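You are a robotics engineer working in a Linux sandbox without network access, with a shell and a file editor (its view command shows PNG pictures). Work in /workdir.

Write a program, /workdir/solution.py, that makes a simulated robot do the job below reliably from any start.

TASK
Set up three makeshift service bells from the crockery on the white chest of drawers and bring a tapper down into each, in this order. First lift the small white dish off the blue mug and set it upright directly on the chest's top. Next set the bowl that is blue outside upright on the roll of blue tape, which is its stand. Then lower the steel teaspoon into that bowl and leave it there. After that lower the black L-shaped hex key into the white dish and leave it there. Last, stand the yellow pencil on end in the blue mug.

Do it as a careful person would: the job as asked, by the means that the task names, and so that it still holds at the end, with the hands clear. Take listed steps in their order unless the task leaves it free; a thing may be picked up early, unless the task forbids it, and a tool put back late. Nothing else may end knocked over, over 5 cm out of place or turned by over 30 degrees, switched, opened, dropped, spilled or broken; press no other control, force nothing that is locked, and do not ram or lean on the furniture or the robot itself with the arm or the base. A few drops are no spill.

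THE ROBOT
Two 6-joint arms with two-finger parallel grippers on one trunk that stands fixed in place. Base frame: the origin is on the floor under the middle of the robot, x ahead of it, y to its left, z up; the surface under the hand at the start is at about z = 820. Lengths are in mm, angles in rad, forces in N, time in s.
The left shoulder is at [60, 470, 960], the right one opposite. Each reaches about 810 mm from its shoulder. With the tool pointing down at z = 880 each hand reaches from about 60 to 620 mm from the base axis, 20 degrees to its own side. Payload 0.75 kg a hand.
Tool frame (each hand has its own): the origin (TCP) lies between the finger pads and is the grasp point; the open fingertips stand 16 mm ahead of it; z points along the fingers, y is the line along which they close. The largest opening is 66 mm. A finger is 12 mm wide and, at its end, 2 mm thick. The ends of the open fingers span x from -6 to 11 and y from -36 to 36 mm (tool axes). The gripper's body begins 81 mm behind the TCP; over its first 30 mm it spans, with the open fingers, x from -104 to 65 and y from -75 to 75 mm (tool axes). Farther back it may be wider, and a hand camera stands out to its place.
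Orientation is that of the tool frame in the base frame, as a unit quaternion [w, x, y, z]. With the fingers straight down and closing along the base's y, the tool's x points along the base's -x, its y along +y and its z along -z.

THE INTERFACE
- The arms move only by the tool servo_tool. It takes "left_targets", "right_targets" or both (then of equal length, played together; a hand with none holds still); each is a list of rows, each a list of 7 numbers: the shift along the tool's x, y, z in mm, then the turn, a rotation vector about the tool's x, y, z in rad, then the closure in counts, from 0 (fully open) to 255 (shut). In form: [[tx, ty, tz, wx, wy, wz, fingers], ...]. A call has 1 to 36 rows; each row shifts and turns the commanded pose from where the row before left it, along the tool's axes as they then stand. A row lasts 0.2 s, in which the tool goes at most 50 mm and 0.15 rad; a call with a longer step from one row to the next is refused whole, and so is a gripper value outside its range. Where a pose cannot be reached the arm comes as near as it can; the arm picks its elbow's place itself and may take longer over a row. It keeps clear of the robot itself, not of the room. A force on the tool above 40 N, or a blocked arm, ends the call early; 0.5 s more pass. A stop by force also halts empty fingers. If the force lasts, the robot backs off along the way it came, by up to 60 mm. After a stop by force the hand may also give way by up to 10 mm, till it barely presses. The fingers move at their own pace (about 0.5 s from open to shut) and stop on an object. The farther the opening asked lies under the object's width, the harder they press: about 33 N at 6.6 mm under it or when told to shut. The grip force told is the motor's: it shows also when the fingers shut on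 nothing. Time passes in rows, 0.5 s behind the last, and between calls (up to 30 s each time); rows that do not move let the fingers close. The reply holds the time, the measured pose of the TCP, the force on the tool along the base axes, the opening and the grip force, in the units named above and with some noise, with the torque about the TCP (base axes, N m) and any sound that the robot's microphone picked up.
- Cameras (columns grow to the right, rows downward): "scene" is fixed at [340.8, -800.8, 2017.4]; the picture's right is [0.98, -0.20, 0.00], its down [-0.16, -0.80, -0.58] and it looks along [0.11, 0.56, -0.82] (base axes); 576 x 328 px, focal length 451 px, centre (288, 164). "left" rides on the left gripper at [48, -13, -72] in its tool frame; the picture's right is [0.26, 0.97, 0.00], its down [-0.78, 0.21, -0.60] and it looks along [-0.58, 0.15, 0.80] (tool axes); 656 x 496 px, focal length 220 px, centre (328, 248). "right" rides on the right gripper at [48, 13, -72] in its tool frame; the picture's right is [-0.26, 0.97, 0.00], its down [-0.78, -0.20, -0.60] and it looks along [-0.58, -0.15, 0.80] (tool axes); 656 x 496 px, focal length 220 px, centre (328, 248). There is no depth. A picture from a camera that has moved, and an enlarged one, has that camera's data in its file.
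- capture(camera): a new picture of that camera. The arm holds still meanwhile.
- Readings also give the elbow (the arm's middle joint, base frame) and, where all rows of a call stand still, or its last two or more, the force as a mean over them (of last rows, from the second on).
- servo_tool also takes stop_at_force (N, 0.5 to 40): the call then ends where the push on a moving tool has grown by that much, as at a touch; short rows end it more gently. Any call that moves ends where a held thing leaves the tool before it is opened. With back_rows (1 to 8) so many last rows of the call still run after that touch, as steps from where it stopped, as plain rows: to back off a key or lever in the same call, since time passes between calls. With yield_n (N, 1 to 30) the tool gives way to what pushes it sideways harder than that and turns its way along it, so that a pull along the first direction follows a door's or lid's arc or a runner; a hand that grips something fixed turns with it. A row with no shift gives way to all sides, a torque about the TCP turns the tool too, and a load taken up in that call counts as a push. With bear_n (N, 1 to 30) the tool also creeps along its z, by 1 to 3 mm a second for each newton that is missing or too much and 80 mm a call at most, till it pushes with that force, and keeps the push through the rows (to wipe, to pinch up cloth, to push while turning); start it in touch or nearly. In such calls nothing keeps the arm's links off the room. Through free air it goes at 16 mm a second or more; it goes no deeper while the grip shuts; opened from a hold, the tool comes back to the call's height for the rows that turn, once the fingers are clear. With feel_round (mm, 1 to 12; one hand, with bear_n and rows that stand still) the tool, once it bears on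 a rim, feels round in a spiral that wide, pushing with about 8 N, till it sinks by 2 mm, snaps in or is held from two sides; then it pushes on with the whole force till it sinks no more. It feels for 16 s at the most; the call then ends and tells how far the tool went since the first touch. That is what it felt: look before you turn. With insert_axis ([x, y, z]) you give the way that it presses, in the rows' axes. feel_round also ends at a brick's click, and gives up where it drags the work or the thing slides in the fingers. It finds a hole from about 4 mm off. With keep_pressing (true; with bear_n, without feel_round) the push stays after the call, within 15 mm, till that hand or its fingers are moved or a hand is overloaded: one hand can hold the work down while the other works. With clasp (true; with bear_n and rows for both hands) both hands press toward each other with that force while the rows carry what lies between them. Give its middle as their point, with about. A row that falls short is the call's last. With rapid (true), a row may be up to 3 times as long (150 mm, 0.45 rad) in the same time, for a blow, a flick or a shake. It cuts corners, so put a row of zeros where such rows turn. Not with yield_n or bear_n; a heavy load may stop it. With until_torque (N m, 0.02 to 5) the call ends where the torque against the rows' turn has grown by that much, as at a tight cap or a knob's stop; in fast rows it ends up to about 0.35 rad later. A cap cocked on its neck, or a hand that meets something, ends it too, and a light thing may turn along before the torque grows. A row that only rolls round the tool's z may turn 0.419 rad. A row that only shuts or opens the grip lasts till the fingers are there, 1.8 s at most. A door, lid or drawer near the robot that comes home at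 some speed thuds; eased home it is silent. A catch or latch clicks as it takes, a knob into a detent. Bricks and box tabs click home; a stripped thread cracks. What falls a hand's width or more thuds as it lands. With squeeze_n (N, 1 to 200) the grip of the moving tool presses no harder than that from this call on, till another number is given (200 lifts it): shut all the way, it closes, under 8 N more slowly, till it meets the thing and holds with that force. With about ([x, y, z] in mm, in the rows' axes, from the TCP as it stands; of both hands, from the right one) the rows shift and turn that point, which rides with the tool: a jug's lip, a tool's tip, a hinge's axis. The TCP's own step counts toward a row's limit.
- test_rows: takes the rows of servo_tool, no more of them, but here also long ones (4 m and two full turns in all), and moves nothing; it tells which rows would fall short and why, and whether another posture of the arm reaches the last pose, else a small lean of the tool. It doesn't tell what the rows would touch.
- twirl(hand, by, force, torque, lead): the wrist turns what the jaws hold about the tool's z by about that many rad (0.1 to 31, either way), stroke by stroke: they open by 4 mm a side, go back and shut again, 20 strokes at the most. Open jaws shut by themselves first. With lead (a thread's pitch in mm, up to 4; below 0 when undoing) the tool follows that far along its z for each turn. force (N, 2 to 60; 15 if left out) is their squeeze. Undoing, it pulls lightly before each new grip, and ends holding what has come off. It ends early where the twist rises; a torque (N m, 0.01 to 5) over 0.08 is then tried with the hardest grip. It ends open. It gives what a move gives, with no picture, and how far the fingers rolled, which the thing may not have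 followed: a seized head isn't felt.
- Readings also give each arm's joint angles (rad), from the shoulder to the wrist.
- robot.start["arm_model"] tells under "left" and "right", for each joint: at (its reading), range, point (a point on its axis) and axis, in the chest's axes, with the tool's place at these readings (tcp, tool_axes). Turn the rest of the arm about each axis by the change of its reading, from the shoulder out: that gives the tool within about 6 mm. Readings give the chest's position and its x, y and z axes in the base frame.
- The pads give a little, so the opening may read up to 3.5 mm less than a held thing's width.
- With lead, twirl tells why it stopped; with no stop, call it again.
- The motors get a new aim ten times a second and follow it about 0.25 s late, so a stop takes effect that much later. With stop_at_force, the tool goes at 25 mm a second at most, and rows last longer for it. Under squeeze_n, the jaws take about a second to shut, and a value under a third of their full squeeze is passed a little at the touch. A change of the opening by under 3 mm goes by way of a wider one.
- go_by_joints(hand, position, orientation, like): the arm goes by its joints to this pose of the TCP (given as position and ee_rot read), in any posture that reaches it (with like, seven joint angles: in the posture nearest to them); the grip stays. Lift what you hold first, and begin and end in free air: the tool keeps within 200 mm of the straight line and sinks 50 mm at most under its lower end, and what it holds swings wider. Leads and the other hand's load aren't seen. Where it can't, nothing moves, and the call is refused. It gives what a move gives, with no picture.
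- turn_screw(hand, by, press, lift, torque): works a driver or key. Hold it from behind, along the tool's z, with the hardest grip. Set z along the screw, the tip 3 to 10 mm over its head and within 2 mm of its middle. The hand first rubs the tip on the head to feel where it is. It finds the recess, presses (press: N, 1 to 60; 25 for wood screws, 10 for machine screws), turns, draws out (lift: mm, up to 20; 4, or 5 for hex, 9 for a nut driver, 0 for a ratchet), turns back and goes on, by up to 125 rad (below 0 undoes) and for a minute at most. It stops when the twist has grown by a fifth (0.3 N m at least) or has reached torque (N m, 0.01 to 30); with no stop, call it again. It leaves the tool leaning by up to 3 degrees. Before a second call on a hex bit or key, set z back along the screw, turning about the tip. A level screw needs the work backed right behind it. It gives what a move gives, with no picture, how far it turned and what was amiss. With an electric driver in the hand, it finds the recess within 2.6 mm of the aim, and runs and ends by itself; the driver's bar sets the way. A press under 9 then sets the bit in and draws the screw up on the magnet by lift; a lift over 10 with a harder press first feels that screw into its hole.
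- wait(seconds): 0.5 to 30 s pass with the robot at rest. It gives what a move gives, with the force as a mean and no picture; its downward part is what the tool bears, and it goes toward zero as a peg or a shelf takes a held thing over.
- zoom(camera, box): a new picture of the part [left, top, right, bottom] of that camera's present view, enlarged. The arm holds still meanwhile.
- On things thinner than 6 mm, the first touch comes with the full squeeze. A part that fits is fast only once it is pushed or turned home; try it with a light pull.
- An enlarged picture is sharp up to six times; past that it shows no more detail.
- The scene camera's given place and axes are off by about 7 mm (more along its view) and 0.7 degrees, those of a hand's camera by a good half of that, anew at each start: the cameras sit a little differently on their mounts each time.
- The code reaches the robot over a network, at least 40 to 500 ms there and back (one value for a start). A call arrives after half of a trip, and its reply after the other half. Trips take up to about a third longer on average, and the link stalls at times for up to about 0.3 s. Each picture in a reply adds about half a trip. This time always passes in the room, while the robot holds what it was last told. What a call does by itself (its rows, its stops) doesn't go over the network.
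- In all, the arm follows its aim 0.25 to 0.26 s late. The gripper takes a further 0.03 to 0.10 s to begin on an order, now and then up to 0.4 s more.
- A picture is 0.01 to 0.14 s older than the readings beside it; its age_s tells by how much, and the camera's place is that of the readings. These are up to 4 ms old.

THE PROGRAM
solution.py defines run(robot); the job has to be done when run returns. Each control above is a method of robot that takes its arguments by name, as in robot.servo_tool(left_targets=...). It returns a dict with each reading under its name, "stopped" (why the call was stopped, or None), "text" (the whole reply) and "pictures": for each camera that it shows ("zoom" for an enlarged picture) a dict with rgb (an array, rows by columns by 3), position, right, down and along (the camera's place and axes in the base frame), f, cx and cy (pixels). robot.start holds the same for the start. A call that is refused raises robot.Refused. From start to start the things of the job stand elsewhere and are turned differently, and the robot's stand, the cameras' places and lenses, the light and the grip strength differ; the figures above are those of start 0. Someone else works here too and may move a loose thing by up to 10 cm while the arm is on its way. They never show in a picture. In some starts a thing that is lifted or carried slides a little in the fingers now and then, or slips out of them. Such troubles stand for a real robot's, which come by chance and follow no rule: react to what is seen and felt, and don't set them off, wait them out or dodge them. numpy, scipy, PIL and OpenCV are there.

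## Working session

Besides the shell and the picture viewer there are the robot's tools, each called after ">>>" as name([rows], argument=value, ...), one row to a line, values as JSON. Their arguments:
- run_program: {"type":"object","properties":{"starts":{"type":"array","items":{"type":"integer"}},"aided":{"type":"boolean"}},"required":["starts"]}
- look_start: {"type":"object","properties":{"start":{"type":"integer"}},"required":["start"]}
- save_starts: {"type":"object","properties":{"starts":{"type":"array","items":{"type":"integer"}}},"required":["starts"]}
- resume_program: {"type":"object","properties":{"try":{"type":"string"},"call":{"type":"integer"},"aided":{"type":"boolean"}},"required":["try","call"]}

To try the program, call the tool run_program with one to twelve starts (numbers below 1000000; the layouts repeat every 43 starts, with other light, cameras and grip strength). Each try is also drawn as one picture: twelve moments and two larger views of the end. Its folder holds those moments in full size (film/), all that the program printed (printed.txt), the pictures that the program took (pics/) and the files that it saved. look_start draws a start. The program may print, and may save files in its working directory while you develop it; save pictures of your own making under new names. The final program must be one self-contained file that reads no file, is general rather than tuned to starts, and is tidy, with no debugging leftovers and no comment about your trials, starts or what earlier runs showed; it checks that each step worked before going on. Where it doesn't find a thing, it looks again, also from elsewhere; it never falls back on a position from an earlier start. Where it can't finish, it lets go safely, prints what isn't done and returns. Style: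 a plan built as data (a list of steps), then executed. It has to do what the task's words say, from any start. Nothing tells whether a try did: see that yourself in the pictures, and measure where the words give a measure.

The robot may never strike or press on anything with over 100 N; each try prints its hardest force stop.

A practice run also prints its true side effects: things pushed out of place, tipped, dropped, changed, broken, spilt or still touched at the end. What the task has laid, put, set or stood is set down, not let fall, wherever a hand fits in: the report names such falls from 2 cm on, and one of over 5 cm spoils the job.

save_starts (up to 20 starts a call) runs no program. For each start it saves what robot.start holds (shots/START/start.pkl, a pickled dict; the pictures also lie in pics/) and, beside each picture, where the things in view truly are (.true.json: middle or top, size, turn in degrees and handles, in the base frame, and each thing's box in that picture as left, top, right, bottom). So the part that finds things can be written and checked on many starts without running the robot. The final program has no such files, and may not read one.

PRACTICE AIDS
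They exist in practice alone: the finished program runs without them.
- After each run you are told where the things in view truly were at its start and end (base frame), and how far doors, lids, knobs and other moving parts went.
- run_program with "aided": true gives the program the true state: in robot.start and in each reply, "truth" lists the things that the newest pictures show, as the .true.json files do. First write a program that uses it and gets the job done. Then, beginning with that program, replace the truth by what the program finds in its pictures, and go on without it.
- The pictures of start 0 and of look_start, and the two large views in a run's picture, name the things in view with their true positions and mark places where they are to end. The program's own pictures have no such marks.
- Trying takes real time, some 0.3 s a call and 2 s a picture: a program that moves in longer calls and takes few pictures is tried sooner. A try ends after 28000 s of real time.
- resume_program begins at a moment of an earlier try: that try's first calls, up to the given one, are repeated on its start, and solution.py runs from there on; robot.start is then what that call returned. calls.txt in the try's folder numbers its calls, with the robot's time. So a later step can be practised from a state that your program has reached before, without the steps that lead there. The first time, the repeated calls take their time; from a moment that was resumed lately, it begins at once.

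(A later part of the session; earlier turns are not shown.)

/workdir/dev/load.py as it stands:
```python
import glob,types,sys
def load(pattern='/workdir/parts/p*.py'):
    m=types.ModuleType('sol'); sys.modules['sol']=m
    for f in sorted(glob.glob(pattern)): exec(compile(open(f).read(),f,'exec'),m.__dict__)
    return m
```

```bash
cd /workdir; ls; ls parts dev out runs | head -100; cat parts/p1_geometry.py
```

```text
dev
out
parts
pics
runs
shots
solution.py
start0
dev:
__pycache__
cal.py
exp.py
kin.py
load.py
mos.py
tr.py

out:
m.png
m2.png
m3.png

parts:
p1_geometry.py
p2_shapes.py
p3_vision.py

runs:
003_start0
004_start0
005_start0
006_start1
006_start10
006_start11
006_start12
006_start2
006_start3
006_start4
006_start5
006_start6
006_start7
006_start8
006_start9
"""Sets up three service bells: dish, bowl and mug, each with its tapper.

The scene camera maps the chest's top. Each step of PLAN is then planned on that map, steered by the
camera of the working hand, and checked in a new survey before the next one begins.
Lengths are in mm and angles in rad; poses are 4 x 4 matrices in the base frame.
"""
from dataclasses import dataclass
from itertools import product

import cv2
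import numpy as np
from scipy.spatial.transform import Rotation

# ---------------------------------------------------------------- geometry

UP = np.array([0.0, 0.0, 1.0])
DEG = np.pi / 180


def unit(v):
    v = np.asarray(v, float)
    return v / np.maximum(np.linalg.norm(v, axis=-1, keepdims=True), 1e-9)


def shift(x, y=None, z=None):
    """The pose that shifts by a vector, or by three numbers (arrays of them give arrays of poses)."""
    v = np.asarray(x, float) if y is None else np.stack(np.broadcast_arrays(x, y, z), -1)
    pose = np.tile(np.eye(4), v.shape[:-1] + (1, 1))
    pose[..., :3, 3] = v
    return pose


def turn(axis, angle):
    """The pose that turns about the axis 'x', 'y' or 'z'."""
    i, j = {"x": (1, 2), "y": (2, 0), "z": (0, 1)}[axis]
    pose = np.tile(np.eye(4), np.shape(angle) + (1, 1))
    pose[..., i, i] = pose[..., j, j] = np.cos(angle)
    pose[..., j, i] = np.sin(angle)
    pose[..., i, j] = -np.sin(angle)
    return pose


def inverse(pose):
    return np.linalg.inv(pose)


def place(pose, points):
    """Points given in the frame of a pose (or of several), in the frame that the pose is given in."""
    return np.asarray(points, float) @ np.swapaxes(pose[..., :3, :3], -1, -2) + pose[..., None, :3, 3]


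def nudged(pose, change):
    """The pose shifted by change[:3] and turned about its own origin by the rotation vector change[3:]."""
    new = pose.copy()
    new[:3, 3] += change[:3]
    new[:3, :3] = Rotation.from_rotvec(change[3:]).as_matrix() @ pose[:3, :3]
    return new


def difference(new, old):
    """The change for which nudged(old, change) is new."""
    return np.r_[new[:3, 3] - old[:3, 3], Rotation.from_matrix(new[:3, :3] @ old[:3, :3].T).as_rotvec()]


def lever(arm):
    """Converts a small change about a pivot into the change about the point at `arm` from it."""
    matrix = np.eye(6)
    matrix[:3, 3:] = np.cross(arm, np.eye(3))
    return matrix


def spread(*sigmas):
    return np.diag(np.square(sigmas))


def apart(a, b):
    """The level distance between two poses."""
    return np.linalg.norm(a[..., :2, 3] - b[..., :2, 3], axis=-1)


def lean(pose):
    return np.arccos(np.clip(pose[..., 2, 2], -1, 1))


def to_polyline(points, corners):
    """The distances of points from a line through the corners."""
    least = np.inf
    for a, b in zip(corners[:-1], corners[1:]):
        off = points - a
        off = off - np.clip(off @ (b - a) / ((b - a) @ (b - a)), 0, 1)[..., None] * (b - a)
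        least = np.minimum(least, np.einsum("...i,...i", off, off))
    return np.sqrt(least)


def along_polyline(corners, step):
    """Points about a step apart on a line through the corners, whose further columns are blended too."""
    corners = np.asarray(corners, float)
    run = np.r_[0, np.cumsum(np.linalg.norm(np.diff(corners[:, :3], axis=0), axis=1))]
    at = np.linspace(0, run[-1], int(np.ceil(run[-1] / step)) + 1)
    return np.column_stack([np.interp(at, run, column) for column in corners.T])


def around(radius, height, count):
    angle = np.arange(count) * 2 * np.pi / count
    return np.column_stack([radius * np.cos(angle), radius * np.sin(angle), np.full(count, float(height))])
```

```bash
cd /workdir; cat parts/p2_shapes.py
```

```text
# ---------------------------------------------------------------- the things
#
# A thing's frame has its origin on the surface that it rests on, under its middle, with z up.
# Its outline, seen from an eye, is a table with a row for each point of it: the point, the outward
# normal of the plane of sight, the channel that shows the edge and the sign of its step outward
# (0 for either). Its probes are points that must show a certain colour.

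TOP = 820.0                             # height of the chest's top
HALF_TOP = np.array([225.0, 450.0])     # half its depth and width
LIGHT, BLUE = 0, 1


def edge_rows(points, normals, channel, sign):
    return np.column_stack([points, normals, np.full((len(points), 2), (channel, sign))])


def curve_edge(eye, points, tangents, outward, channel, sign):
    normals = unit(np.cross(tangents, eye - points))
    return edge_rows(points, normals * np.sign((normals * outward).sum(1))[:, None], channel, sign)


def line_edge(eye, a, b, outward, channel, sign, count):
    points = a + (b - a) * np.linspace(0.06, 0.94, count)[:, None]
    return curve_edge(eye, points, b - a, outward, channel, sign)


def ring_edge(eye, radius, height, channel, sign, count, side=0):
    """A level circle, or only its near (side 1) or far (side -1) part."""
    points = around(radius, height, count)
    outward = unit(points * [1, 1, 0])
    normals = unit(np.cross(np.cross(UP, outward), eye - points)) * np.sign(eye[2] - height)
    return edge_rows(points, normals, channel, sign)[side * ((eye - points) * outward).sum(1) >= 0]


def flank_edge(eye, profile, channel, sign, count):
    """Both flanks of a body of revolution whose profile is given as (radius, height), from below."""
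    radii, heights = np.transpose(profile)
    height = np.linspace(heights[0], heights[-1], count + 2)[1:-1]
    radius = np.interp(height, heights, radii)
    slope = (np.interp(height + 3, heights, radii) - np.interp(height - 3, heights, radii)) / 6
    cosine = (radius + slope * (eye[2] - height)) / max(np.hypot(*eye[:2]), 1.0)
    rows = []
    for way in (1, -1):
        angle = np.arctan2(eye[1], eye[0]) + way * np.arccos(np.clip(cosine, -1, 1))
        points = np.column_stack([radius * np.cos(angle), radius * np.sin(angle), height])
        normals = unit(np.column_stack([np.cos(angle), np.sin(angle), -slope]))
        rows.append(edge_rows(points, normals, channel, sign)[abs(cosine) < 0.95])
    return np.vstack(rows)


def rod_edge(eye, a, b, channel, sign, count):
    """Both sides of a round rod between two ends, each given as (x, y, z, radius)."""
    a, b = np.array(a, float), np.array(b, float)
    axis = a + (b - a) * np.linspace(0.04, 0.96, count)[:, None]
    normals = unit(np.cross((b - a)[:3], eye - axis[:, :3]))
    return np.vstack([edge_rows(axis[:, :3] + way * axis[:, 3:] * normals, way * normals, channel, sign)
                      for way in (1, -1)])


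def end_edge(eye, end, outward, channel, sign):
    """The end of a rod; it counts four times, as nothing else tells the place along the rod."""
    points = np.tile(np.array(end, float), (4, 1))
    return curve_edge(eye, points, np.cross(outward, eye - points), outward, channel, sign)


def near_side(eye, radius, height):
    points = around(radius, height, 24)
    return points[unit(points * [1, 1, 0]) @ unit(eye * [1, 1, 0]) > 0.45]


class Round:
    """A body of revolution: its section is a line of (radius, height) with a half thickness."""
    yaws = [0.0]

    def __init__(self):
        self.section = np.array(self.section, float)
        self.radius, self.height = self.section.max(0) + self.half
        rings = along_polyline(np.column_stack([self.section, np.zeros(len(self.section))]), 14)[:, :2]
        points = np.vstack([around(r, z, max(1, int(r / 2.2))) for r, z in rings])
        self.balls = np.column_stack([points, np.full(len(points), self.half)])
        self.hull = np.vstack([around(r + self.half, z, 24) for r, z in self.section])

    def distance(self, points):
        flat = np.stack([np.hypot(points[..., 0], points[..., 1]), points[..., 2]], -1)
        return to_polyline(flat, self.section) - self.half


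class Slim:
    """A long thing: its spine is a line of (x, y, z, radius)."""
    yaws = np.arange(120) * 3 * DEG

    def __init__(self):
        self.spine = np.array(self.spine, float)
        self.balls = along_polyline(self.spine, 7)
        self.radius = np.hypot(*self.spine[:, :2].T).max() + 3
        self.height = self.spine[:, 2].max() + 3

    def distance(self, points):
        return np.min([to_polyline(points, pair[:, :3]) - pair[:, 3].mean()
                       for pair in np.stack([self.spine[:-1], self.spine[1:]], 1)], 0)


class Dish(Round):
    name = "dish"
    section, half = [(0, 2), (36, 2), (43, 7), (46, 13), (48, 21)], 2.0

    def outline(self, eye):
        return ring_edge(eye, 49.5, 22, LIGHT, 0, 72)

    def probes(self, eye):
        return [("pale", np.vstack([around(40, 22, 10), around(20, 22, 5)]))]


class Bowl(Round):
    name = "bowl"
    section, half = [(0, 7), (30, 7), (31, 2), (31, 7), (45, 14), (57, 24), (65, 36), (70, 50), (73, 66)], 2.0

    def outline(self, eye):
        return np.vstack([ring_edge(eye, 73.3, 67.5, LIGHT, -1, 90)])

    def probes(self, eye):
        inside = np.vstack([around(64, 67, 12), around(30, 67, 6)])
        return [("pale", inside), ("blue", near_side(eye, 73.5, 58))]


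class Tape(Round):
    name = "tape"
    section, half = [(42, 4), (51, 4), (51, 21), (42, 21), (42, 4)], 4.0

    def outline(self, eye):
        return np.vstack([ring_edge(eye, 55, 25, BLUE, -1, 48, side=-1), ring_edge(eye, 41, 25, BLUE, 1, 40),
                          ring_edge(eye, 55, 0.3, BLUE, -1, 48, side=1),
                          flank_edge(eye, [(55, 0), (55, 25)], BLUE, -1, 3)])

    def probes(self, eye):
        return [("blue", around(48, 25, 16)), ("not blue", around(28, 25, 8))]


class Mug(Round):
    name = "mug"
    section, half = [(0, 3), (36.5, 3), (36.5, 92.5)], 2.5
    handle = np.array([(40, 0, 80), (58, 0, 81), (70, 0, 68), (71, 0, 48), (60, 0, 32), (40, 0, 26)], float)

    def outline(self, eye):
        return np.vstack([ring_edge(eye, 39, 2, BLUE, -1, 48, side=1),
                          flank_edge(eye, [(39, 3), (39, 92)], BLUE, -1, 12)])

    def probes(self, eye):
        return [("blue", np.vstack([near_side(eye, 39, height) for height in (10, 30, 50)]))]


class Bottle(Round):
    name = "bottle"
    section, half = [(0, 16), (16, 16), (16, 140), (0, 200)], 16.0

    def outline(self, eye):
        return np.vstack([ring_edge(eye, 15.5, 216, BLUE, 1, 24, side=-1),
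                          ring_edge(eye, 15.5, 203, BLUE, 1, 24, side=1)])

    def probes(self, eye):
        return [("yellow", around(9, 215, 8)), ("not yellow", around(32, 212, 12))]


class Spoon(Slim):
    name = "spoon"
    spine = [(-66, 0, 2.5, 3), (-48, 0, 3, 3), (0, 0, 10, 2.5), (24, 0, 11, 2.5), (40, 0, 8, 8), (60, 0, 8, 8)]

    def outline(self, eye):
        angle = np.linspace(-2.7, 2.7, 24)
        head = np.column_stack([48 + 22 * np.cos(angle), 14.2 * np.sin(angle), np.full(24, 9.0)])
        tangents = np.column_stack([-22 * np.sin(angle), 14.2 * np.cos(angle), np.zeros(24)])
        return np.vstack([curve_edge(eye, head, tangents, head - [48, 0, 9], LIGHT, 0),
                          rod_edge(eye, (-66, 0, 2, 4.4), (-45, 0, 3, 4.4), LIGHT, 0, 4),
                          rod_edge(eye, (-42, 0, 3.3, 4.2), (18, 0, 12, 2.4), LIGHT, 0, 11),
                          end_edge(eye, (-70, 0, 2), -np.eye(3)[0], LIGHT, 0)])

    def probes(self, eye):
        axis = along_polyline(self.spine[:4, :3], 9)
        beside = np.vstack([axis[:-2] + [0, 20, 0], axis[:-2] - [0, 20, 0], [(-88, 0, 0), (90, 0, 0)]])
        return [("busy", around(8, 9, 8) * [1.7, 1, 1] + [48, 0, 0]), ("busy", axis), ("calm", beside)]


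class Key(Slim):
    """The short leg is at the +x end and points along +y; with the other face up, the frame's z points down."""
    name = "hex key"
    spine = [(-45, 0, 2.5, 2.7), (38, 0, 2.5, 2.7), (45, 7, 2.5, 2.7), (45, 31, 2.5, 2.7)]

    def outline(self, eye):
        return np.vstack([rod_edge(eye, (-47, 0, 2.5, 2.7), (37, 0, 2.5, 2.7), LIGHT, 1, 16),
                          rod_edge(eye, (45, 8, 2.5, 2.7), (45, 33, 2.5, 2.7), LIGHT, 1, 7),
                          end_edge(eye, (-47.5, 0, 2.5), -np.eye(3)[0], LIGHT, 1),
                          end_edge(eye, (45, 33.5, 2.5), np.eye(3)[1], LIGHT, 1)])

    def probes(self, eye):
        long_leg, short_leg = along_polyline(self.spine[:2, :3], 7), along_polyline(self.spine[2:, :3], 5)
        beside = np.vstack([long_leg[:-1] + [0, 10, 0], long_leg - [0, 10, 0], short_leg + [10, 0, 0]])
        return [("black", long_leg), ("black", short_leg), ("not black", beside)]


class Pencil(Slim):
    """The point is at the +x end."""
    name = "pencil"
    spine = [(-82, 0, 3.7, 3.8), (70, 0, 3.7, 3.8), (85, 0, 3.7, 1)]

    def outline(self, eye):
        return np.vstack([rod_edge(eye, (-65, 0, 3.7, 3.7), (70, 0, 3.7, 3.7), BLUE, 1, 24),
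                          end_edge(eye, (-66, 0, 3.7), -np.eye(3)[0], BLUE, 1),
                          end_edge(eye, (-86, 0, 3.7), -np.eye(3)[0], BLUE, 1)])

    def probes(self, eye):
        axis = along_polyline([(-62, 0, 3.7), (68, 0, 3.7)], 8)
        ends = np.array([(-75, 0, 3.7), (-72, 0, 3.7), (-98, 0, 3.7), (98, 0, 3.7)])
        return [("yellow", axis), ("not yellow", np.vstack([axis[::2] + [0, 12, 0], axis[::2] - [0, 12, 0], ends]))]


class Chest:
    """The rectangle of the chest's top; the frame's origin is its middle."""
    name = "chest"

    def outline(self, eye):
        corners = np.array([(-1, -1, 0), (1, -1, 0), (1, 1, 0), (-1, 1, 0)]) * [*HALF_TOP, 0]
        return np.vstack([line_edge(eye, a, b, a + b, LIGHT, 0, int(np.linalg.norm(b - a) / 18))
                          for a, b in zip(corners, np.roll(corners, -1, 0))])

    def probes(self, eye):
        inside = np.array([(x, y, 0) for x in (-0.9, 0, 0.9) for y in np.linspace(-0.95, 0.95, 9)])
        return [("pale", inside * [*HALF_TOP, 0])]


DISH, BOWL, TAPE, MUG, BOTTLE = Dish(), Bowl(), Tape(), Mug(), Bottle()
SPOON, KEY, PENCIL, CHEST = Spoon(), Key(), Pencil(), Chest()
```

```bash
cd /workdir; cat parts/p3_vision.py; cat /tmp/t1.py; cat solution.py
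```

```text
# ---------------------------------------------------------------- seeing

def ramp(value, low, high):
    return np.clip((value - low) / (high - low), 0, 1)


def sample(image, pixels, outside=0.0):
    """The image at an array of pixel positions."""
    flat = pixels.reshape(-1, 2).astype(np.float32)
    padded = np.zeros((len(flat) // 1024 + 1, 1024, 2), np.float32)
    padded.reshape(-1, 2)[:len(flat)] = flat
    values = cv2.remap(image, padded, None, cv2.INTER_LINEAR, borderValue=outside)
    return values.reshape(-1)[:len(flat)].reshape(pixels.shape[:-1])


def camera_pose(picture):
    pose = shift(picture["position"])
    axes = np.column_stack([picture["right"], picture["down"], picture["along"]])
    pose[:3, :3] = Rotation.from_matrix(axes).as_matrix()
    return pose


class View:
    """A picture with its camera. `open` is 0 where the picture tells nothing, as behind the fingers."""

    def __init__(self, picture, pose, top):
        self.rgb = picture["rgb"]
        self.pose, self.f = pose, picture["f"]
        self.centre = np.array([picture["cx"], picture["cy"]]) - 0.5
        self.open = np.zeros(self.rgb.shape[:2], np.float32)
        self.open[2:-2, 2:-2] = 1
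        image = cv2.GaussianBlur(self.rgb.astype(np.float32), (0, 0), 0.8)
        image /= self.white(top)
        self.channels = (image @ np.float32([0.4, 0.45, 0.15]), image[..., 2] - image[..., 0])
        self.colours = {}

    @property
    def eye(self):
        return self.pose[:3, 3]

    def project(self, points):
        local = (points - self.eye) @ self.pose[:3, :3]
        pixels = self.centre + self.f * local[..., :2] / np.maximum(local[..., 2:], 1.0)
        return np.where(local[..., 2:] > 5, np.clip(pixels, -20000, 20000), -20000)

    def white(self, top):
        """The colour of the chest's top in this light."""
        grid = np.array(list(product(np.linspace(-1, 1, 30), np.linspace(-1, 1, 60), [0])))
        pixels = self.project(place(top, grid * [*HALF_TOP, 0]))
        column, row = pixels[sample(self.open, pixels) > 0.5].astype(int).T
        colours = (self.rgb[row, column] if len(row) > 50 else self.rgb[::8, ::8]).reshape(-1, 3).astype(np.float32)
        brightness = colours.sum(1)
        return np.maximum(np.median(colours[brightness >= 0.75 * np.percentile(brightness, 85)], 0), 20)

    def colour(self, name):
        """How well each pixel fits the name, from 0 to 1."""
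        if name not in self.colours:
            light, blue = self.channels
            if name.startswith("not "):
                fit = 1 - self.colour(name[4:])
            elif name == "blue":
                fit = ramp(blue / (light + 0.15), 0.2, 0.4)
            elif name == "yellow":
                fit = ramp(-blue / (light + 0.15), 0.3, 0.5)
            elif name == "black":
                fit = ramp(-light, -0.62, -0.42) * ramp(-abs(blue), -0.16, -0.1)
            elif name == "pale":
                fit = ramp(light, 0.45, 0.6) * ramp(-abs(blue), -0.28, -0.18)
            elif name == "busy":
                detail = abs(light - cv2.GaussianBlur(light, (0, 0), 4))
                fit = ramp(cv2.GaussianBlur(detail, (0, 0), 2), 0.008, 0.035) * ramp(-abs(blue), -0.2, -0.12)
            else:
                fit = 1 - self.colour("busy")
            self.colours[name] = fit.astype(np.float32)
        return self.colours[name]

    def cover(self, points, margin=0, mask=None):
        """Blanks the convex outline of the points in the mask, or else in `open`."""
        mask = self.open if mask is None else mask
        ahead = points[(points - self.eye) @ self.pose[:3, 2] > 6]
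        if len(ahead) > 2:
            hull = cv2.convexHull(np.rint(self.project(ahead)).astype(np.int32))
            cv2.fillConvexPoly(mask, hull, 0)
            if margin:
                cv2.polylines(mask, [hull], True, 0, 2 * margin)

    def edges(self, shape, pose, mask):
        """The open part of a shape's outline: its rows in the base frame, its pixels and their normals."""
        rows = shape.outline(place(inverse(pose), self.eye)[0])
        rows[:, :3], rows[:, 3:6] = place(pose, rows[:, :3]), rows[:, 3:6] @ pose[:3, :3].T
        pixels = self.project(rows[:, :3])
        seen = sample(mask, pixels) > 0.9
        return rows[seen], pixels[seen], unit(rows[seen, 3:6] @ self.pose[:3, :2]), seen.mean()

    def steps(self, rows, pixels, normals, reach, mask):
        """For each point of an outline, the strength of its kind of edge at each pixel across it."""
        across = pixels[:, None] + np.arange(-reach - 1, reach + 2)[:, None] * normals[:, None]
        aside = normals[:, None, ::-1] * [1, -1]
        light, blue = (sum(sample(channel, across + k * aside) for k in (-1, 0, 1)) / 3 for channel in self.channels)
        profile = np.where(rows[:, 6:7] == LIGHT, light, blue)
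        step = (profile[:, 2:] - profile[:, :-2]) / 2
        step = np.where(rows[:, 7:8] == 0, abs(step), step * rows[:, 7:8])
        clear = sample(mask, across) > 0.9
        return np.maximum(step, 0) * (clear[:, 2:] & clear[:, :-2])

    def colour_score(self, shape, pose, offsets, mask):
        """How well the probes fit at the pose, shifted by each offset: that of the worst kind of probe."""
        scores = []
        for name, points in shape.probes(place(inverse(pose), self.eye)[0]):
            pixels = self.project(place(pose, points) + offsets[:, None])
            seen = sample(mask, pixels)
            scores.append(((sample(self.colour(name), pixels) * seen).sum(1) + 0.6) / (seen.sum(1) + 1))
        return np.min(scores, 0)


@dataclass
class Sighting:
    pose: np.ndarray
    support: float = 0.0        # share of the open outline that lies on edges
    share: float = 0.0          # share of the outline that is open
    colour: float = 0.0
    doubt: np.ndarray = None    # covariance of the pose

    @property
    def quality(self):
        return self.support * min(1.0, self.colour / 0.75) * min(1.0, self.share / 0.4)


def fit(view, shape, pose, doubt, reach, mask=None, seed=0):
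    """Moves the shape, as far as the covariance `doubt` lets it, till its outline lies on the picture's edges.

    Within a wide reach (in pixels) poses are drawn at random; a narrow one is settled by least squares.
    """
    mask = view.open if mask is None else mask
    random, prior, expected = np.random.default_rng(seed), np.linalg.inv(doubt), pose
    for reach in [r for r in (reach, reach * 2 // 3, reach // 3) if r > 4] + [4, 3, 2, 2]:
        rows, pixels, normals, share = view.edges(shape, pose, mask)
        if len(rows) < 8:
            return Sighting(expected, doubt=doubt)
        steps = view.steps(rows, pixels, normals, reach, mask)
        local = (rows[:, :3] - view.eye) @ view.pose[:3, :3]
        pull = np.column_stack([normals, -(normals * local[:, :2]).sum(1) / local[:, 2]])
        pull = view.f / local[:, 2:] * pull @ view.pose[:3, :3].T
        jacobian = np.column_stack([pull, np.cross(rows[:, :3] - pose[:3, 3], pull)])
        off, each, change = difference(pose, expected), np.arange(len(rows)), np.zeros(6)
        if reach > 4:
            scatter = np.linalg.inv(jacobian.T @ jacobian / len(rows) / (reach / 2.5) ** 2 + prior)
            scatter = np.linalg.cholesky(scatter + 1e-12 * np.eye(6))
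            strength = np.pad(steps / (steps + 0.03), ((0, 0), (1, 1)))
            for scale in (1, 0.6, 0.35, 0.2, 0.1):
                blurred = cv2.GaussianBlur(strength, (0, 1), max(0.6, reach * scale / 8))
                draws = np.vstack([change, change + scale * random.standard_normal((1500, 6)) @ scatter.T])
                at = np.clip(np.rint(draws @ jacobian.T).astype(int) + reach + 1, 0, 2 * reach + 2)
                strain = ((draws + off) @ prior * (draws + off)).sum(1)
                change = draws[np.argmax(blurred[each, at].sum(1) - 0.15 * strain)]
        else:
            peak = np.clip(steps.argmax(1), 1, 2 * reach - 1)
            before, here, after = (steps[each, peak + k] for k in (-1, 0, 1))
            found = (here > 0.007) & (here >= before) & (here >= after)
            miss = peak - reach + np.clip((before - after) / np.minimum(2 * (before - 2 * here + after), -1e-6), -1, 1)
            for _ in range(5):
                left = miss - jacobian @ change
                weights = found / (1 + (left / 0.8) ** 2)
                firmness = jacobian.T @ (jacobian * weights[:, None]) + prior
                change = np.linalg.solve(firmness, jacobian.T @ (weights * miss) - prior @ off)
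        pose = nudged(pose, change)
    support = (found * ramp(-abs(left), -2.0, -1.0) * ramp(here, 0.004, 0.012)).mean()
    colour = view.colour_score(shape, pose, np.zeros((1, 3)), mask)[0] if shape.probes(view.eye) else 1.0
    return Sighting(pose, support, share, colour, np.linalg.inv(firmness))


def likely_poses(view, shape, bases, offsets, mask, count):
    """The best few of all base poses, each shifted by every offset, by their probes and outlines."""
    middle, found = offsets.mean(0), []
    offsets = offsets - middle
    for base in bases:
        base = shift(middle) @ base
        colour = view.colour_score(shape, base, offsets, mask)
        hopeful, colour = offsets[colour > 0.45], colour[colour > 0.45]
        rows = shape.outline(place(inverse(base), view.eye)[0])[::2]
        points, normals = place(base, rows[:, :3]), rows[:, 3:6] @ base[:3, :3].T
        for start in range(0, len(hopeful), 4000):
            at = points + hopeful[start:start + 4000, None]
            span = np.linalg.norm(at - view.eye, axis=-1, keepdims=True) * 1.3 / view.f
            outer, inner = view.project(at + span * normals), view.project(at - span * normals)
            step = np.zeros(at.shape[:2])
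            for number, channel in enumerate(view.channels):
                k = rows[:, 6] == number
                step[:, k] = sample(channel, outer[:, k]) - sample(channel, inner[:, k])
            step = np.maximum(np.where(rows[:, 7] == 0, abs(step), step * rows[:, 7]), 0)
            seen = sample(mask, outer) * sample(mask, inner)
            edge = (step / (step + 0.05) * seen).sum(1) / np.maximum(seen.sum(1), 0.55 * len(rows))
            score = edge * colour[start:start + 4000]
            found += [(score[i], shift(hopeful[start + i]) @ base) for i in np.argsort(-score)[:40]]
    best = []
    for _, pose in sorted(found, key=lambda entry: -entry[0]):
        if all(apart(pose, other) > 8 or np.abs(pose - other)[:3, :3].max() > 0.25 for other in best):
            best.append(pose)
            if len(best) == count:
                break
    return best


def level_grid(middle, half, step):
    x, y = np.meshgrid(*(np.arange(-h, h + step / 2, step) for h in half))
    return np.column_stack([x.ravel(), y.ravel(), np.zeros(x.size)]) + [middle[0], middle[1], 0]


def search(view, shape, bases, offsets, doubt, mask=None, count=4):
    """The best sighting of the shape at any of the base poses, shifted by any of the offsets."""
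    mask = view.open if mask is None else mask
    if isinstance(shape, Slim):
        name, points = shape.probes(view.eye)[0]
        spots = offsets + [0, 0, bases[0][2, 3] + points[:, 2].mean()]
        pixels = view.project(spots)
        offsets = offsets[sample(cv2.dilate(view.colour(name) * mask, np.ones((3, 3))), pixels) > 0.5]
        bases = [base @ shift(-points.mean(0) * [1, 1, 0]) for base in bases]
    poses = likely_poses(view, shape, bases, offsets, mask, count) if len(offsets) else []
    sightings = [fit(view, shape, pose, doubt, 6, mask) for pose in poses]
    return max(sightings, key=lambda sighting: sighting.quality, default=Sighting(None))


def joined(wide, tiles):
    """One large picture from a camera's whole view and enlarged parts of it."""
    f = max(tile["f"] for tile in tiles)
    centre = np.array([wide["cx"], wide["cy"]]) * f / wide["f"]
    size = (2 * centre).astype(int)
    canvas = np.zeros((size[1], size[0], 3), np.uint8)
    for picture in [wide] + tiles:
        scale = f / picture["f"]
        origin = centre - 0.5 - scale * (np.array([picture["cx"], picture["cy"]]) - 0.5)
        warp = np.column_stack([scale * np.eye(2), origin])
        part = cv2.warpAffine(picture["rgb"], warp, size, flags=cv2.INTER_CUBIC, borderMode=cv2.BORDER_REPLICATE)
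        inside = cv2.warpAffine(np.ones(picture["rgb"].shape[:2], np.uint8), warp, size, flags=cv2.INTER_NEAREST) > 0
        if picture is not wide:
            gain = canvas[inside].mean(0) / part[inside].mean(0)
            part = np.clip(part * gain.astype(np.float32), 0, 255).astype(np.uint8)
        canvas[inside | (picture is wide)] = part[inside | (picture is wide)]
    return {"rgb": canvas, "f": f, "cx": centre[0], "cy": centre[1]}


import sys; sys.path.insert(0,'dev'); from mos import *; import pickle,time,glob
from load import load; load(); from sol import *
np.set_printoptions(precision=1,suppress=True,linewidth=170)
N={'dish':'small dish','bowl':'cereal bowl','tape':'masking tape','spoon':'teaspoon','hex key':'hex key','pencil':'pencil','mug':'mug','bottle':'water bottle'}
def tpose(T,s):
    t=T[N[s.name]]; P=shift(*t['centre'][:2],t['foot_top_z'][0])@turn('z',t['yaw']*DEG)
    return P@shift(-18.5,0,0) if s is MUG else P@shift(0,-15.5,0) if s is KEY else P
def draw(v,items):
    im=v.rgb.copy()
    for s,P in items:
        if P is None: continue
        for u in v.edges(s,P,v.open)[1]: cv2.circle(im,(int(u[0]*16),int(u[1]*16)),14,(255,0,0),-1,cv2.LINE_AA,4)
    return im
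if __name__=='__main__':
  ims=[]
  for i in range(1,13):
    L=pickle.load(open(f'runs/006_start{i}/log.pkl','rb')); T=L[-1]['truth']; t0=time.time()
    wide=L[0]['pic']; cam=camera_pose(wide); top=shift(550,100,TOP)
    v=View(wide,cam,top); A=lever(top[:3,3]-cam[:3,3]); cd=spread(6,6,8,.008,.008,.008); doubt=A@cd@A.T+spread(20,20,.1,1e-4,1e-4,1e-4)
    s=search(v,CHEST,[shift(0,0,TOP)],level_grid((560,100),(200,450),5),doubt,count=6); top=s.pose
    v=View(joined(wide,[l['pic'] for l in L if l['tag']=='tile']),cam,top)
    A=lever(top[:3,3]-cam[:3,3]); doubt=A@cd@A.T+spread(20,20,.1,1e-4,1e-4,1e-4)
    s2=max((fit(v,CHEST,top,doubt,12,seed=k) for k in range(3)),key=lambda s:s.quality); top=s2.pose
    cam2=cam.copy(); cam2[:3,:3]=top[:3,:3].T@cam[:3,:3]; top=cam2@inverse(cam)@top; d=np.array([0,0,1.])-0.5*cam2[:3,2]*-1*cam2[2,2]; d*=(TOP-top[2,3])/d[2]; cam2[:3,3]+=d; top[:3,3]+=d; v.pose=cam2
    print(i,'chest q %.2f %.2f'%(s.quality,s2.quality),top[:3,3]-T['white chest top']['top'],'cam',difference(cam2,cam)*[1,1,1,57,57,57],'%.1fs'%(time.time()-t0))
    flat=spread(8,8,.3,.002,.002,.1); items=[(CHEST,top)]; mask=v.open.copy(); base=top[:3,3]-T['white chest top']['top']
    out=[]
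    for sh in (TAPE,BOWL,MUG,DISH,BOTTLE,PENCIL,KEY,SPOON):
        t0=time.time(); z=TOP+(94 if sh is DISH else 0)
        s=search(v,sh,[shift(0,0,z)@turn('z',a) for a in sh.yaws],level_grid(top[:3,3],HALF_TOP+10,3 if isinstance(sh,Round) else 2.5),flat,mask)
        items.append((sh,s.pose))
        if s.pose is None: print('    ',sh.name,'none'); continue
        e=difference(s.pose,tpose(T,sh)) if N[sh.name] in T else np.zeros(6)
        out.append('%s %.2f/%.2f/%.2f %s%s %.1fs'%(sh.name[:4],s.support,s.share,s.colour,e[:2]-base[:2],' %.0f'%(e[5]/DEG) if isinstance(sh,Slim) else '',time.time()-t0))
        if sh is not MUG: v.cover(place(s.pose,sh.hull if isinstance(sh,Round) else sh.balls[:,:3]),5,mask)
        if sh is DISH: v.cover(place(items[-2][1],MUG.hull),5,mask)
    print('    ',' | '.join(out[:4])); print('    ',' | '.join(out[4:]))
    ims.append(draw(v,items))
  pickle.dump(ims,open('/tmp/ims.pkl','wb'))
import sys; sys.path.insert(0,'/workdir/dev')
from exp import *
def run(robot):
    g=Rig(robot); g.rep=lambda *a:None
    g.park('left'); g.park('right')
    p=g.snap('scene',tag='wide'); c=np.array(g.truth['white chest top']['top'])
    X,Y=np.meshgrid(np.linspace(-250,230,13),np.linspace(-450,450,25)); P=np.c_[X.ravel(),Y.ravel(),0*X.ravel()]+c
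    uv=proj(p,np.r_[P,P[P[:,0]>c[0]-120]+[0,0,110]]); H,W=p['rgb'].shape[:2]
    uv=uv[(uv>=0).all(1)&(uv<[W,H]).all(1)]; k=np.linalg.norm(c-p['position'])/p['f']/1.25; w,h=W/k,H/k
    n=int(np.ceil(np.ptp(uv[:,1])/h-.05))
    for top in np.linspace(uv[:,1].min(),uv[:,1].max()-h,n):
        u=uv[(uv[:,1]>=top)&(uv[:,1]<=top+h),0]; m=int(np.ceil(np.ptp(u)/w-.1))
        for left in (np.linspace(u.min(),u.max()-w,m) if m>1 else [(u.min()+u.max()-w)/2]):
            left=np.clip(left,0,W-w); top=np.clip(top,0,H-h); g.snap('scene',[left,top,left+w,top+h],'tile')
    print(len(g.log),k)
    g.swing('right',[380,-150,1130],tool(.75,.25)); g.snap('right'); g.park('right')
    g.swing('left',[350,130,1140],tool(-.85,.25)); g.snap('left')
    g.save()
```

```bash
cd /workdir; cat dev/kin.py dev/exp.py dev/mos.py dev/tr.py dev/load.py
```

```text
import numpy as np
from scipy.spatial.transform import Rotation as Rot
def unit(v):
    v=np.asarray(v,float); return v/np.linalg.norm(v,axis=-1,keepdims=True)
def rot(v): return Rot.from_rotvec(v).as_matrix()
def rotvec(R): return Rot.from_matrix(R).as_rotvec()
def q2R(q): return Rot.from_quat([q[1],q[2],q[3],q[0]]).as_matrix()
def R2q(R):
    x,y,z,w=Rot.from_matrix(R).as_quat(); return [float(w),float(x),float(y),float(z)]
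DOWN=np.diag([-1.,1,-1])
SH={'left':np.array([60,470,960.]),'right':np.array([60,-470,960.])}
L1,L2,L3,BEND=305.9,300.,200.,0.197
def tool(az,tilt,roll=0.):
    "az heading, tilt outward from vertical, roll about tool z"
    return rot([0,0,az])@rot([0,-tilt,0])@DOWN@rot([0,0,roll])
def ik(side,p,R):
    w=p-L3*R[:,2]-SH[side]; az=np.arctan2(w[1],w[0]); r=np.hypot(w[0],w[1]); d=np.linalg.norm(w)
    c=(d*d-L1*L1-L2*L2)/(2*L1*L2)
    if abs(c)>1: return None
    bend=np.arccos(c); a=np.arctan2(r,w[2])-np.arctan2(L2*np.sin(bend),L1+L2*np.cos(bend))
    F=tool(az,np.pi-(a+bend)); M=F.T@R
    q6=np.arccos(np.clip(M[2,2],-1,1)); q5=np.arctan2(M[1,2],M[0,2]); q7=np.arctan2(M[2,1],-M[2,0])
    s=1 if side=='right' else -1
    return np.array([s*az,a-BEND,0,bend+BEND,s*q5,q6,s*q7]),d
def fk(side,q):
    s=1 if side=='right' else -1
    az=s*q[0]; a=q[1]+BEND; b=a+q[3]-BEND; e=np.array([np.cos(az),np.sin(az),0]); z=np.array([0,0,1.])
    w=SH[side]+L1*(np.sin(a)*e+np.cos(a)*z)+L2*(np.sin(b)*e+np.cos(b)*z)
    R=tool(az,np.pi-b)@rot([0,0,s*q[4]])@rot([0,q[5],0])@rot([0,0,s*q[6]])
    return w+L3*R[:,2],R
import pickle, numpy as np
from kin import *
np.set_printoptions(precision=1,suppress=True,linewidth=170)
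class Rig:
    def __init__(s,robot):
        s.r=robot; s.last=robot.start; s.log=[]
        s.cmd={h:s.pose(h) for h in SH}; s.grip={h:0 for h in SH}
        s.truth={}; s.up(robot.start)
    def up(s,r):
        for t in r.get('truth',[]): s.truth[t['name']]=t
        if 'left_position' in r: s.last=r
        return r
    def c(s,n): return np.array(s.truth[n]['centre'])
    def pose(s,h): return np.array(s.last[h+'_position']),q2R(s.last[h+'_ee_rot'])
    def rep(s,h,tag):
        p,R=s.pose(h); cp,cR=s.cmd[h]; r=s.last
        print('%-9s t%.0f p'%(tag,r['clock']),p,'err',p-cp,np.degrees(rotvec(R@cR.T)),'F',np.array(r.get(h+'_mean force',r[h+'_ft_force'])),'gap',r[h+'_finger_gap'],r[h+'_grip_force'],r['stopped'] or '')
    def jump(s,h,p,R,tag='jump'):
        try: s.up(s.r.go_by_joints(hand=h,position=[float(x) for x in p],orientation=R2q(R),like=[float(x) for x in ik(h,np.array(p,float),R)[0]]))
        except s.r.Refused as e: print('refused',e); return False
        s.cmd[h]=(np.array(p,float),R); s.rep(h,tag); return True
    def move(s,h,p,R=None,step=30,turn=0.12,still=1,tag='move',**kw):
        p0,R0=s.cmd[h]; R=R0 if R is None else R; p=np.array(p,float); w=rotvec(R0.T@R)
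        n=max(1,int(np.ceil(max(np.linalg.norm(p-p0)/step,np.linalg.norm(w)/turn))))
        rows=[[*(R0@rot(w*i/n)).T@(p-p0)/n,*(w/n),s.grip[h]] for i in range(n)]+[[0]*6+[s.grip[h]]]*still
        for i in range(0,len(rows),36):
            s.up(s.r.servo_tool(**{h+'_targets':[[float(x) for x in r] for r in rows[i:i+36]]},**kw))
        s.cmd[h]=(p,R)
        if tag: s.rep(h,tag)
    def by(s,h,d,**kw): s.move(h,s.cmd[h][0]+d,**kw)
    def fingers(s,h,v,n=3,**kw):
        s.grip[h]=v; s.up(s.r.servo_tool(**{h+'_targets':[[0]*6+[v]]*n},**kw)); s.rep(h,'grip')
    def snap(s,cam,box=None,tag=''):
        r=s.r.capture(camera=cam) if box is None else s.r.zoom(camera=cam,box=[int(x) for x in box])
        s.up(r); p=r['pictures'][cam if box is None else 'zoom']
        s.log.append(dict(cam=cam,tag=tag,pic=p,truth=dict(s.truth),seen=[t['name'] for t in r.get('truth',[])],read={k:v for k,v in s.last.items() if k not in('pictures','text','truth')},cmd=dict(s.cmd)))
        return p
    def save(s): pickle.dump(s.log,open('log.pkl','wb'))
def proj(pic,P):
    d=np.asarray(P,float)-pic['position']; z=d@pic['along']
    return np.stack([pic['cx']+pic['f']*(d@pic['right'])/z,pic['cy']+pic['f']*(d@pic['down'])/z],-1)
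LIM=np.array([[-3.05,3.05],[-1.815,1.22],[0,0],[0.3,3.1],[-3.05,3.05],[-1.83,2.19],[-3.05,3.05]])
def swing(s,h,p,R,tag='swing',step=35,turn=0.12):
    p=np.array(p,float); a=ik(h,*s.cmd[h])[0]; b=ik(h,p,R)
    if b is None or (b[0]<LIM[:,0]).any() or (b[0]>LIM[:,1]).any(): print('no ik',p,b); return False
    b=b[0]; n=1
    while True:
        P=[fk(h,a+(b-a)*i/n) for i in range(n+1)]; P[0]=s.cmd[h]
        rows=[[*R0.T@(p1-p0),*rotvec(R0.T@R1),s.grip[h]] for (p0,R0),(p1,R1) in zip(P,P[1:])]
        if all(np.linalg.norm(r[:3])<step and np.linalg.norm(r[3:6])<turn for r in rows): break
        n+=1
    rows+=[[0]*6+[s.grip[h]]]
    for i in range(0,len(rows),36):
        s.up(s.r.servo_tool(**{h+'_targets':[[float(x) for x in r] for r in rows[i:i+36]]}))
    s.cmd[h]=(p,R); s.rep(h,tag); return True
Rig.swing=swing
def park(s,h):
    k=1 if h=='right' else -1
    return s.swing(h,SH[h]+[260*np.cos(1.3),k*260*np.sin(1.3),130],tool(k*1.3,0.1),'park')
Rig.park=park
def zoom_on(s,cam,P,half,tag=''):
    p=s.snap(cam,tag=tag+' wide'); u,v=proj(p,P); d=(np.array(P)-p['position'])@p['along']; H,W=p['rgb'].shape[:2]
    w=min(W/2,half*p['f']/d); hh=w*H/W; u=np.clip(u,w,W-w); v=np.clip(v,hh,H-hh)
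    return s.snap(cam,[u-w,v-hh,u+w,v+hh],tag)
Rig.zoom_on=zoom_on
import cv2,numpy as np
def mosaic(ims,cols,path,scale=1.,labels=None):
    h=max(i.shape[0] for i in ims); w=max(i.shape[1] for i in ims); out=[]
    for k,i in enumerate(ims):
        o=np.zeros((h,w,3),np.uint8); o[:i.shape[0],:i.shape[1]]=i[:,:,::-1] if i.ndim==3 else i[:,:,None]
        if scale!=1: o=cv2.resize(o,None,fx=scale,fy=scale,interpolation=cv2.INTER_AREA)
        cv2.putText(o,str(k if labels is None else labels[k]),(4,16),0,0.5,(0,0,255),1); out.append(o)
    while len(out)%cols: out.append(out[0]*0)
    cv2.imwrite(path,np.vstack([np.hstack(out[r:r+cols]) for r in range(0,len(out),cols)]))
import json,numpy as np
def truth(i):
    t={}
    for c in ['scene','left','right']:
        for x in json.load(open(f'/workdir/shots/{i}/pics/000_{c}.true.json'))['things']: t[x['name']]=x
    return t
import glob,types,sys
def load(pattern='/workdir/parts/p*.py'):
    m=types.ModuleType('sol'); sys.modules['sol']=m
    for f in sorted(glob.glob(pattern)): exec(compile(open(f).read(),f,'exec'),m.__dict__)
    return m
```

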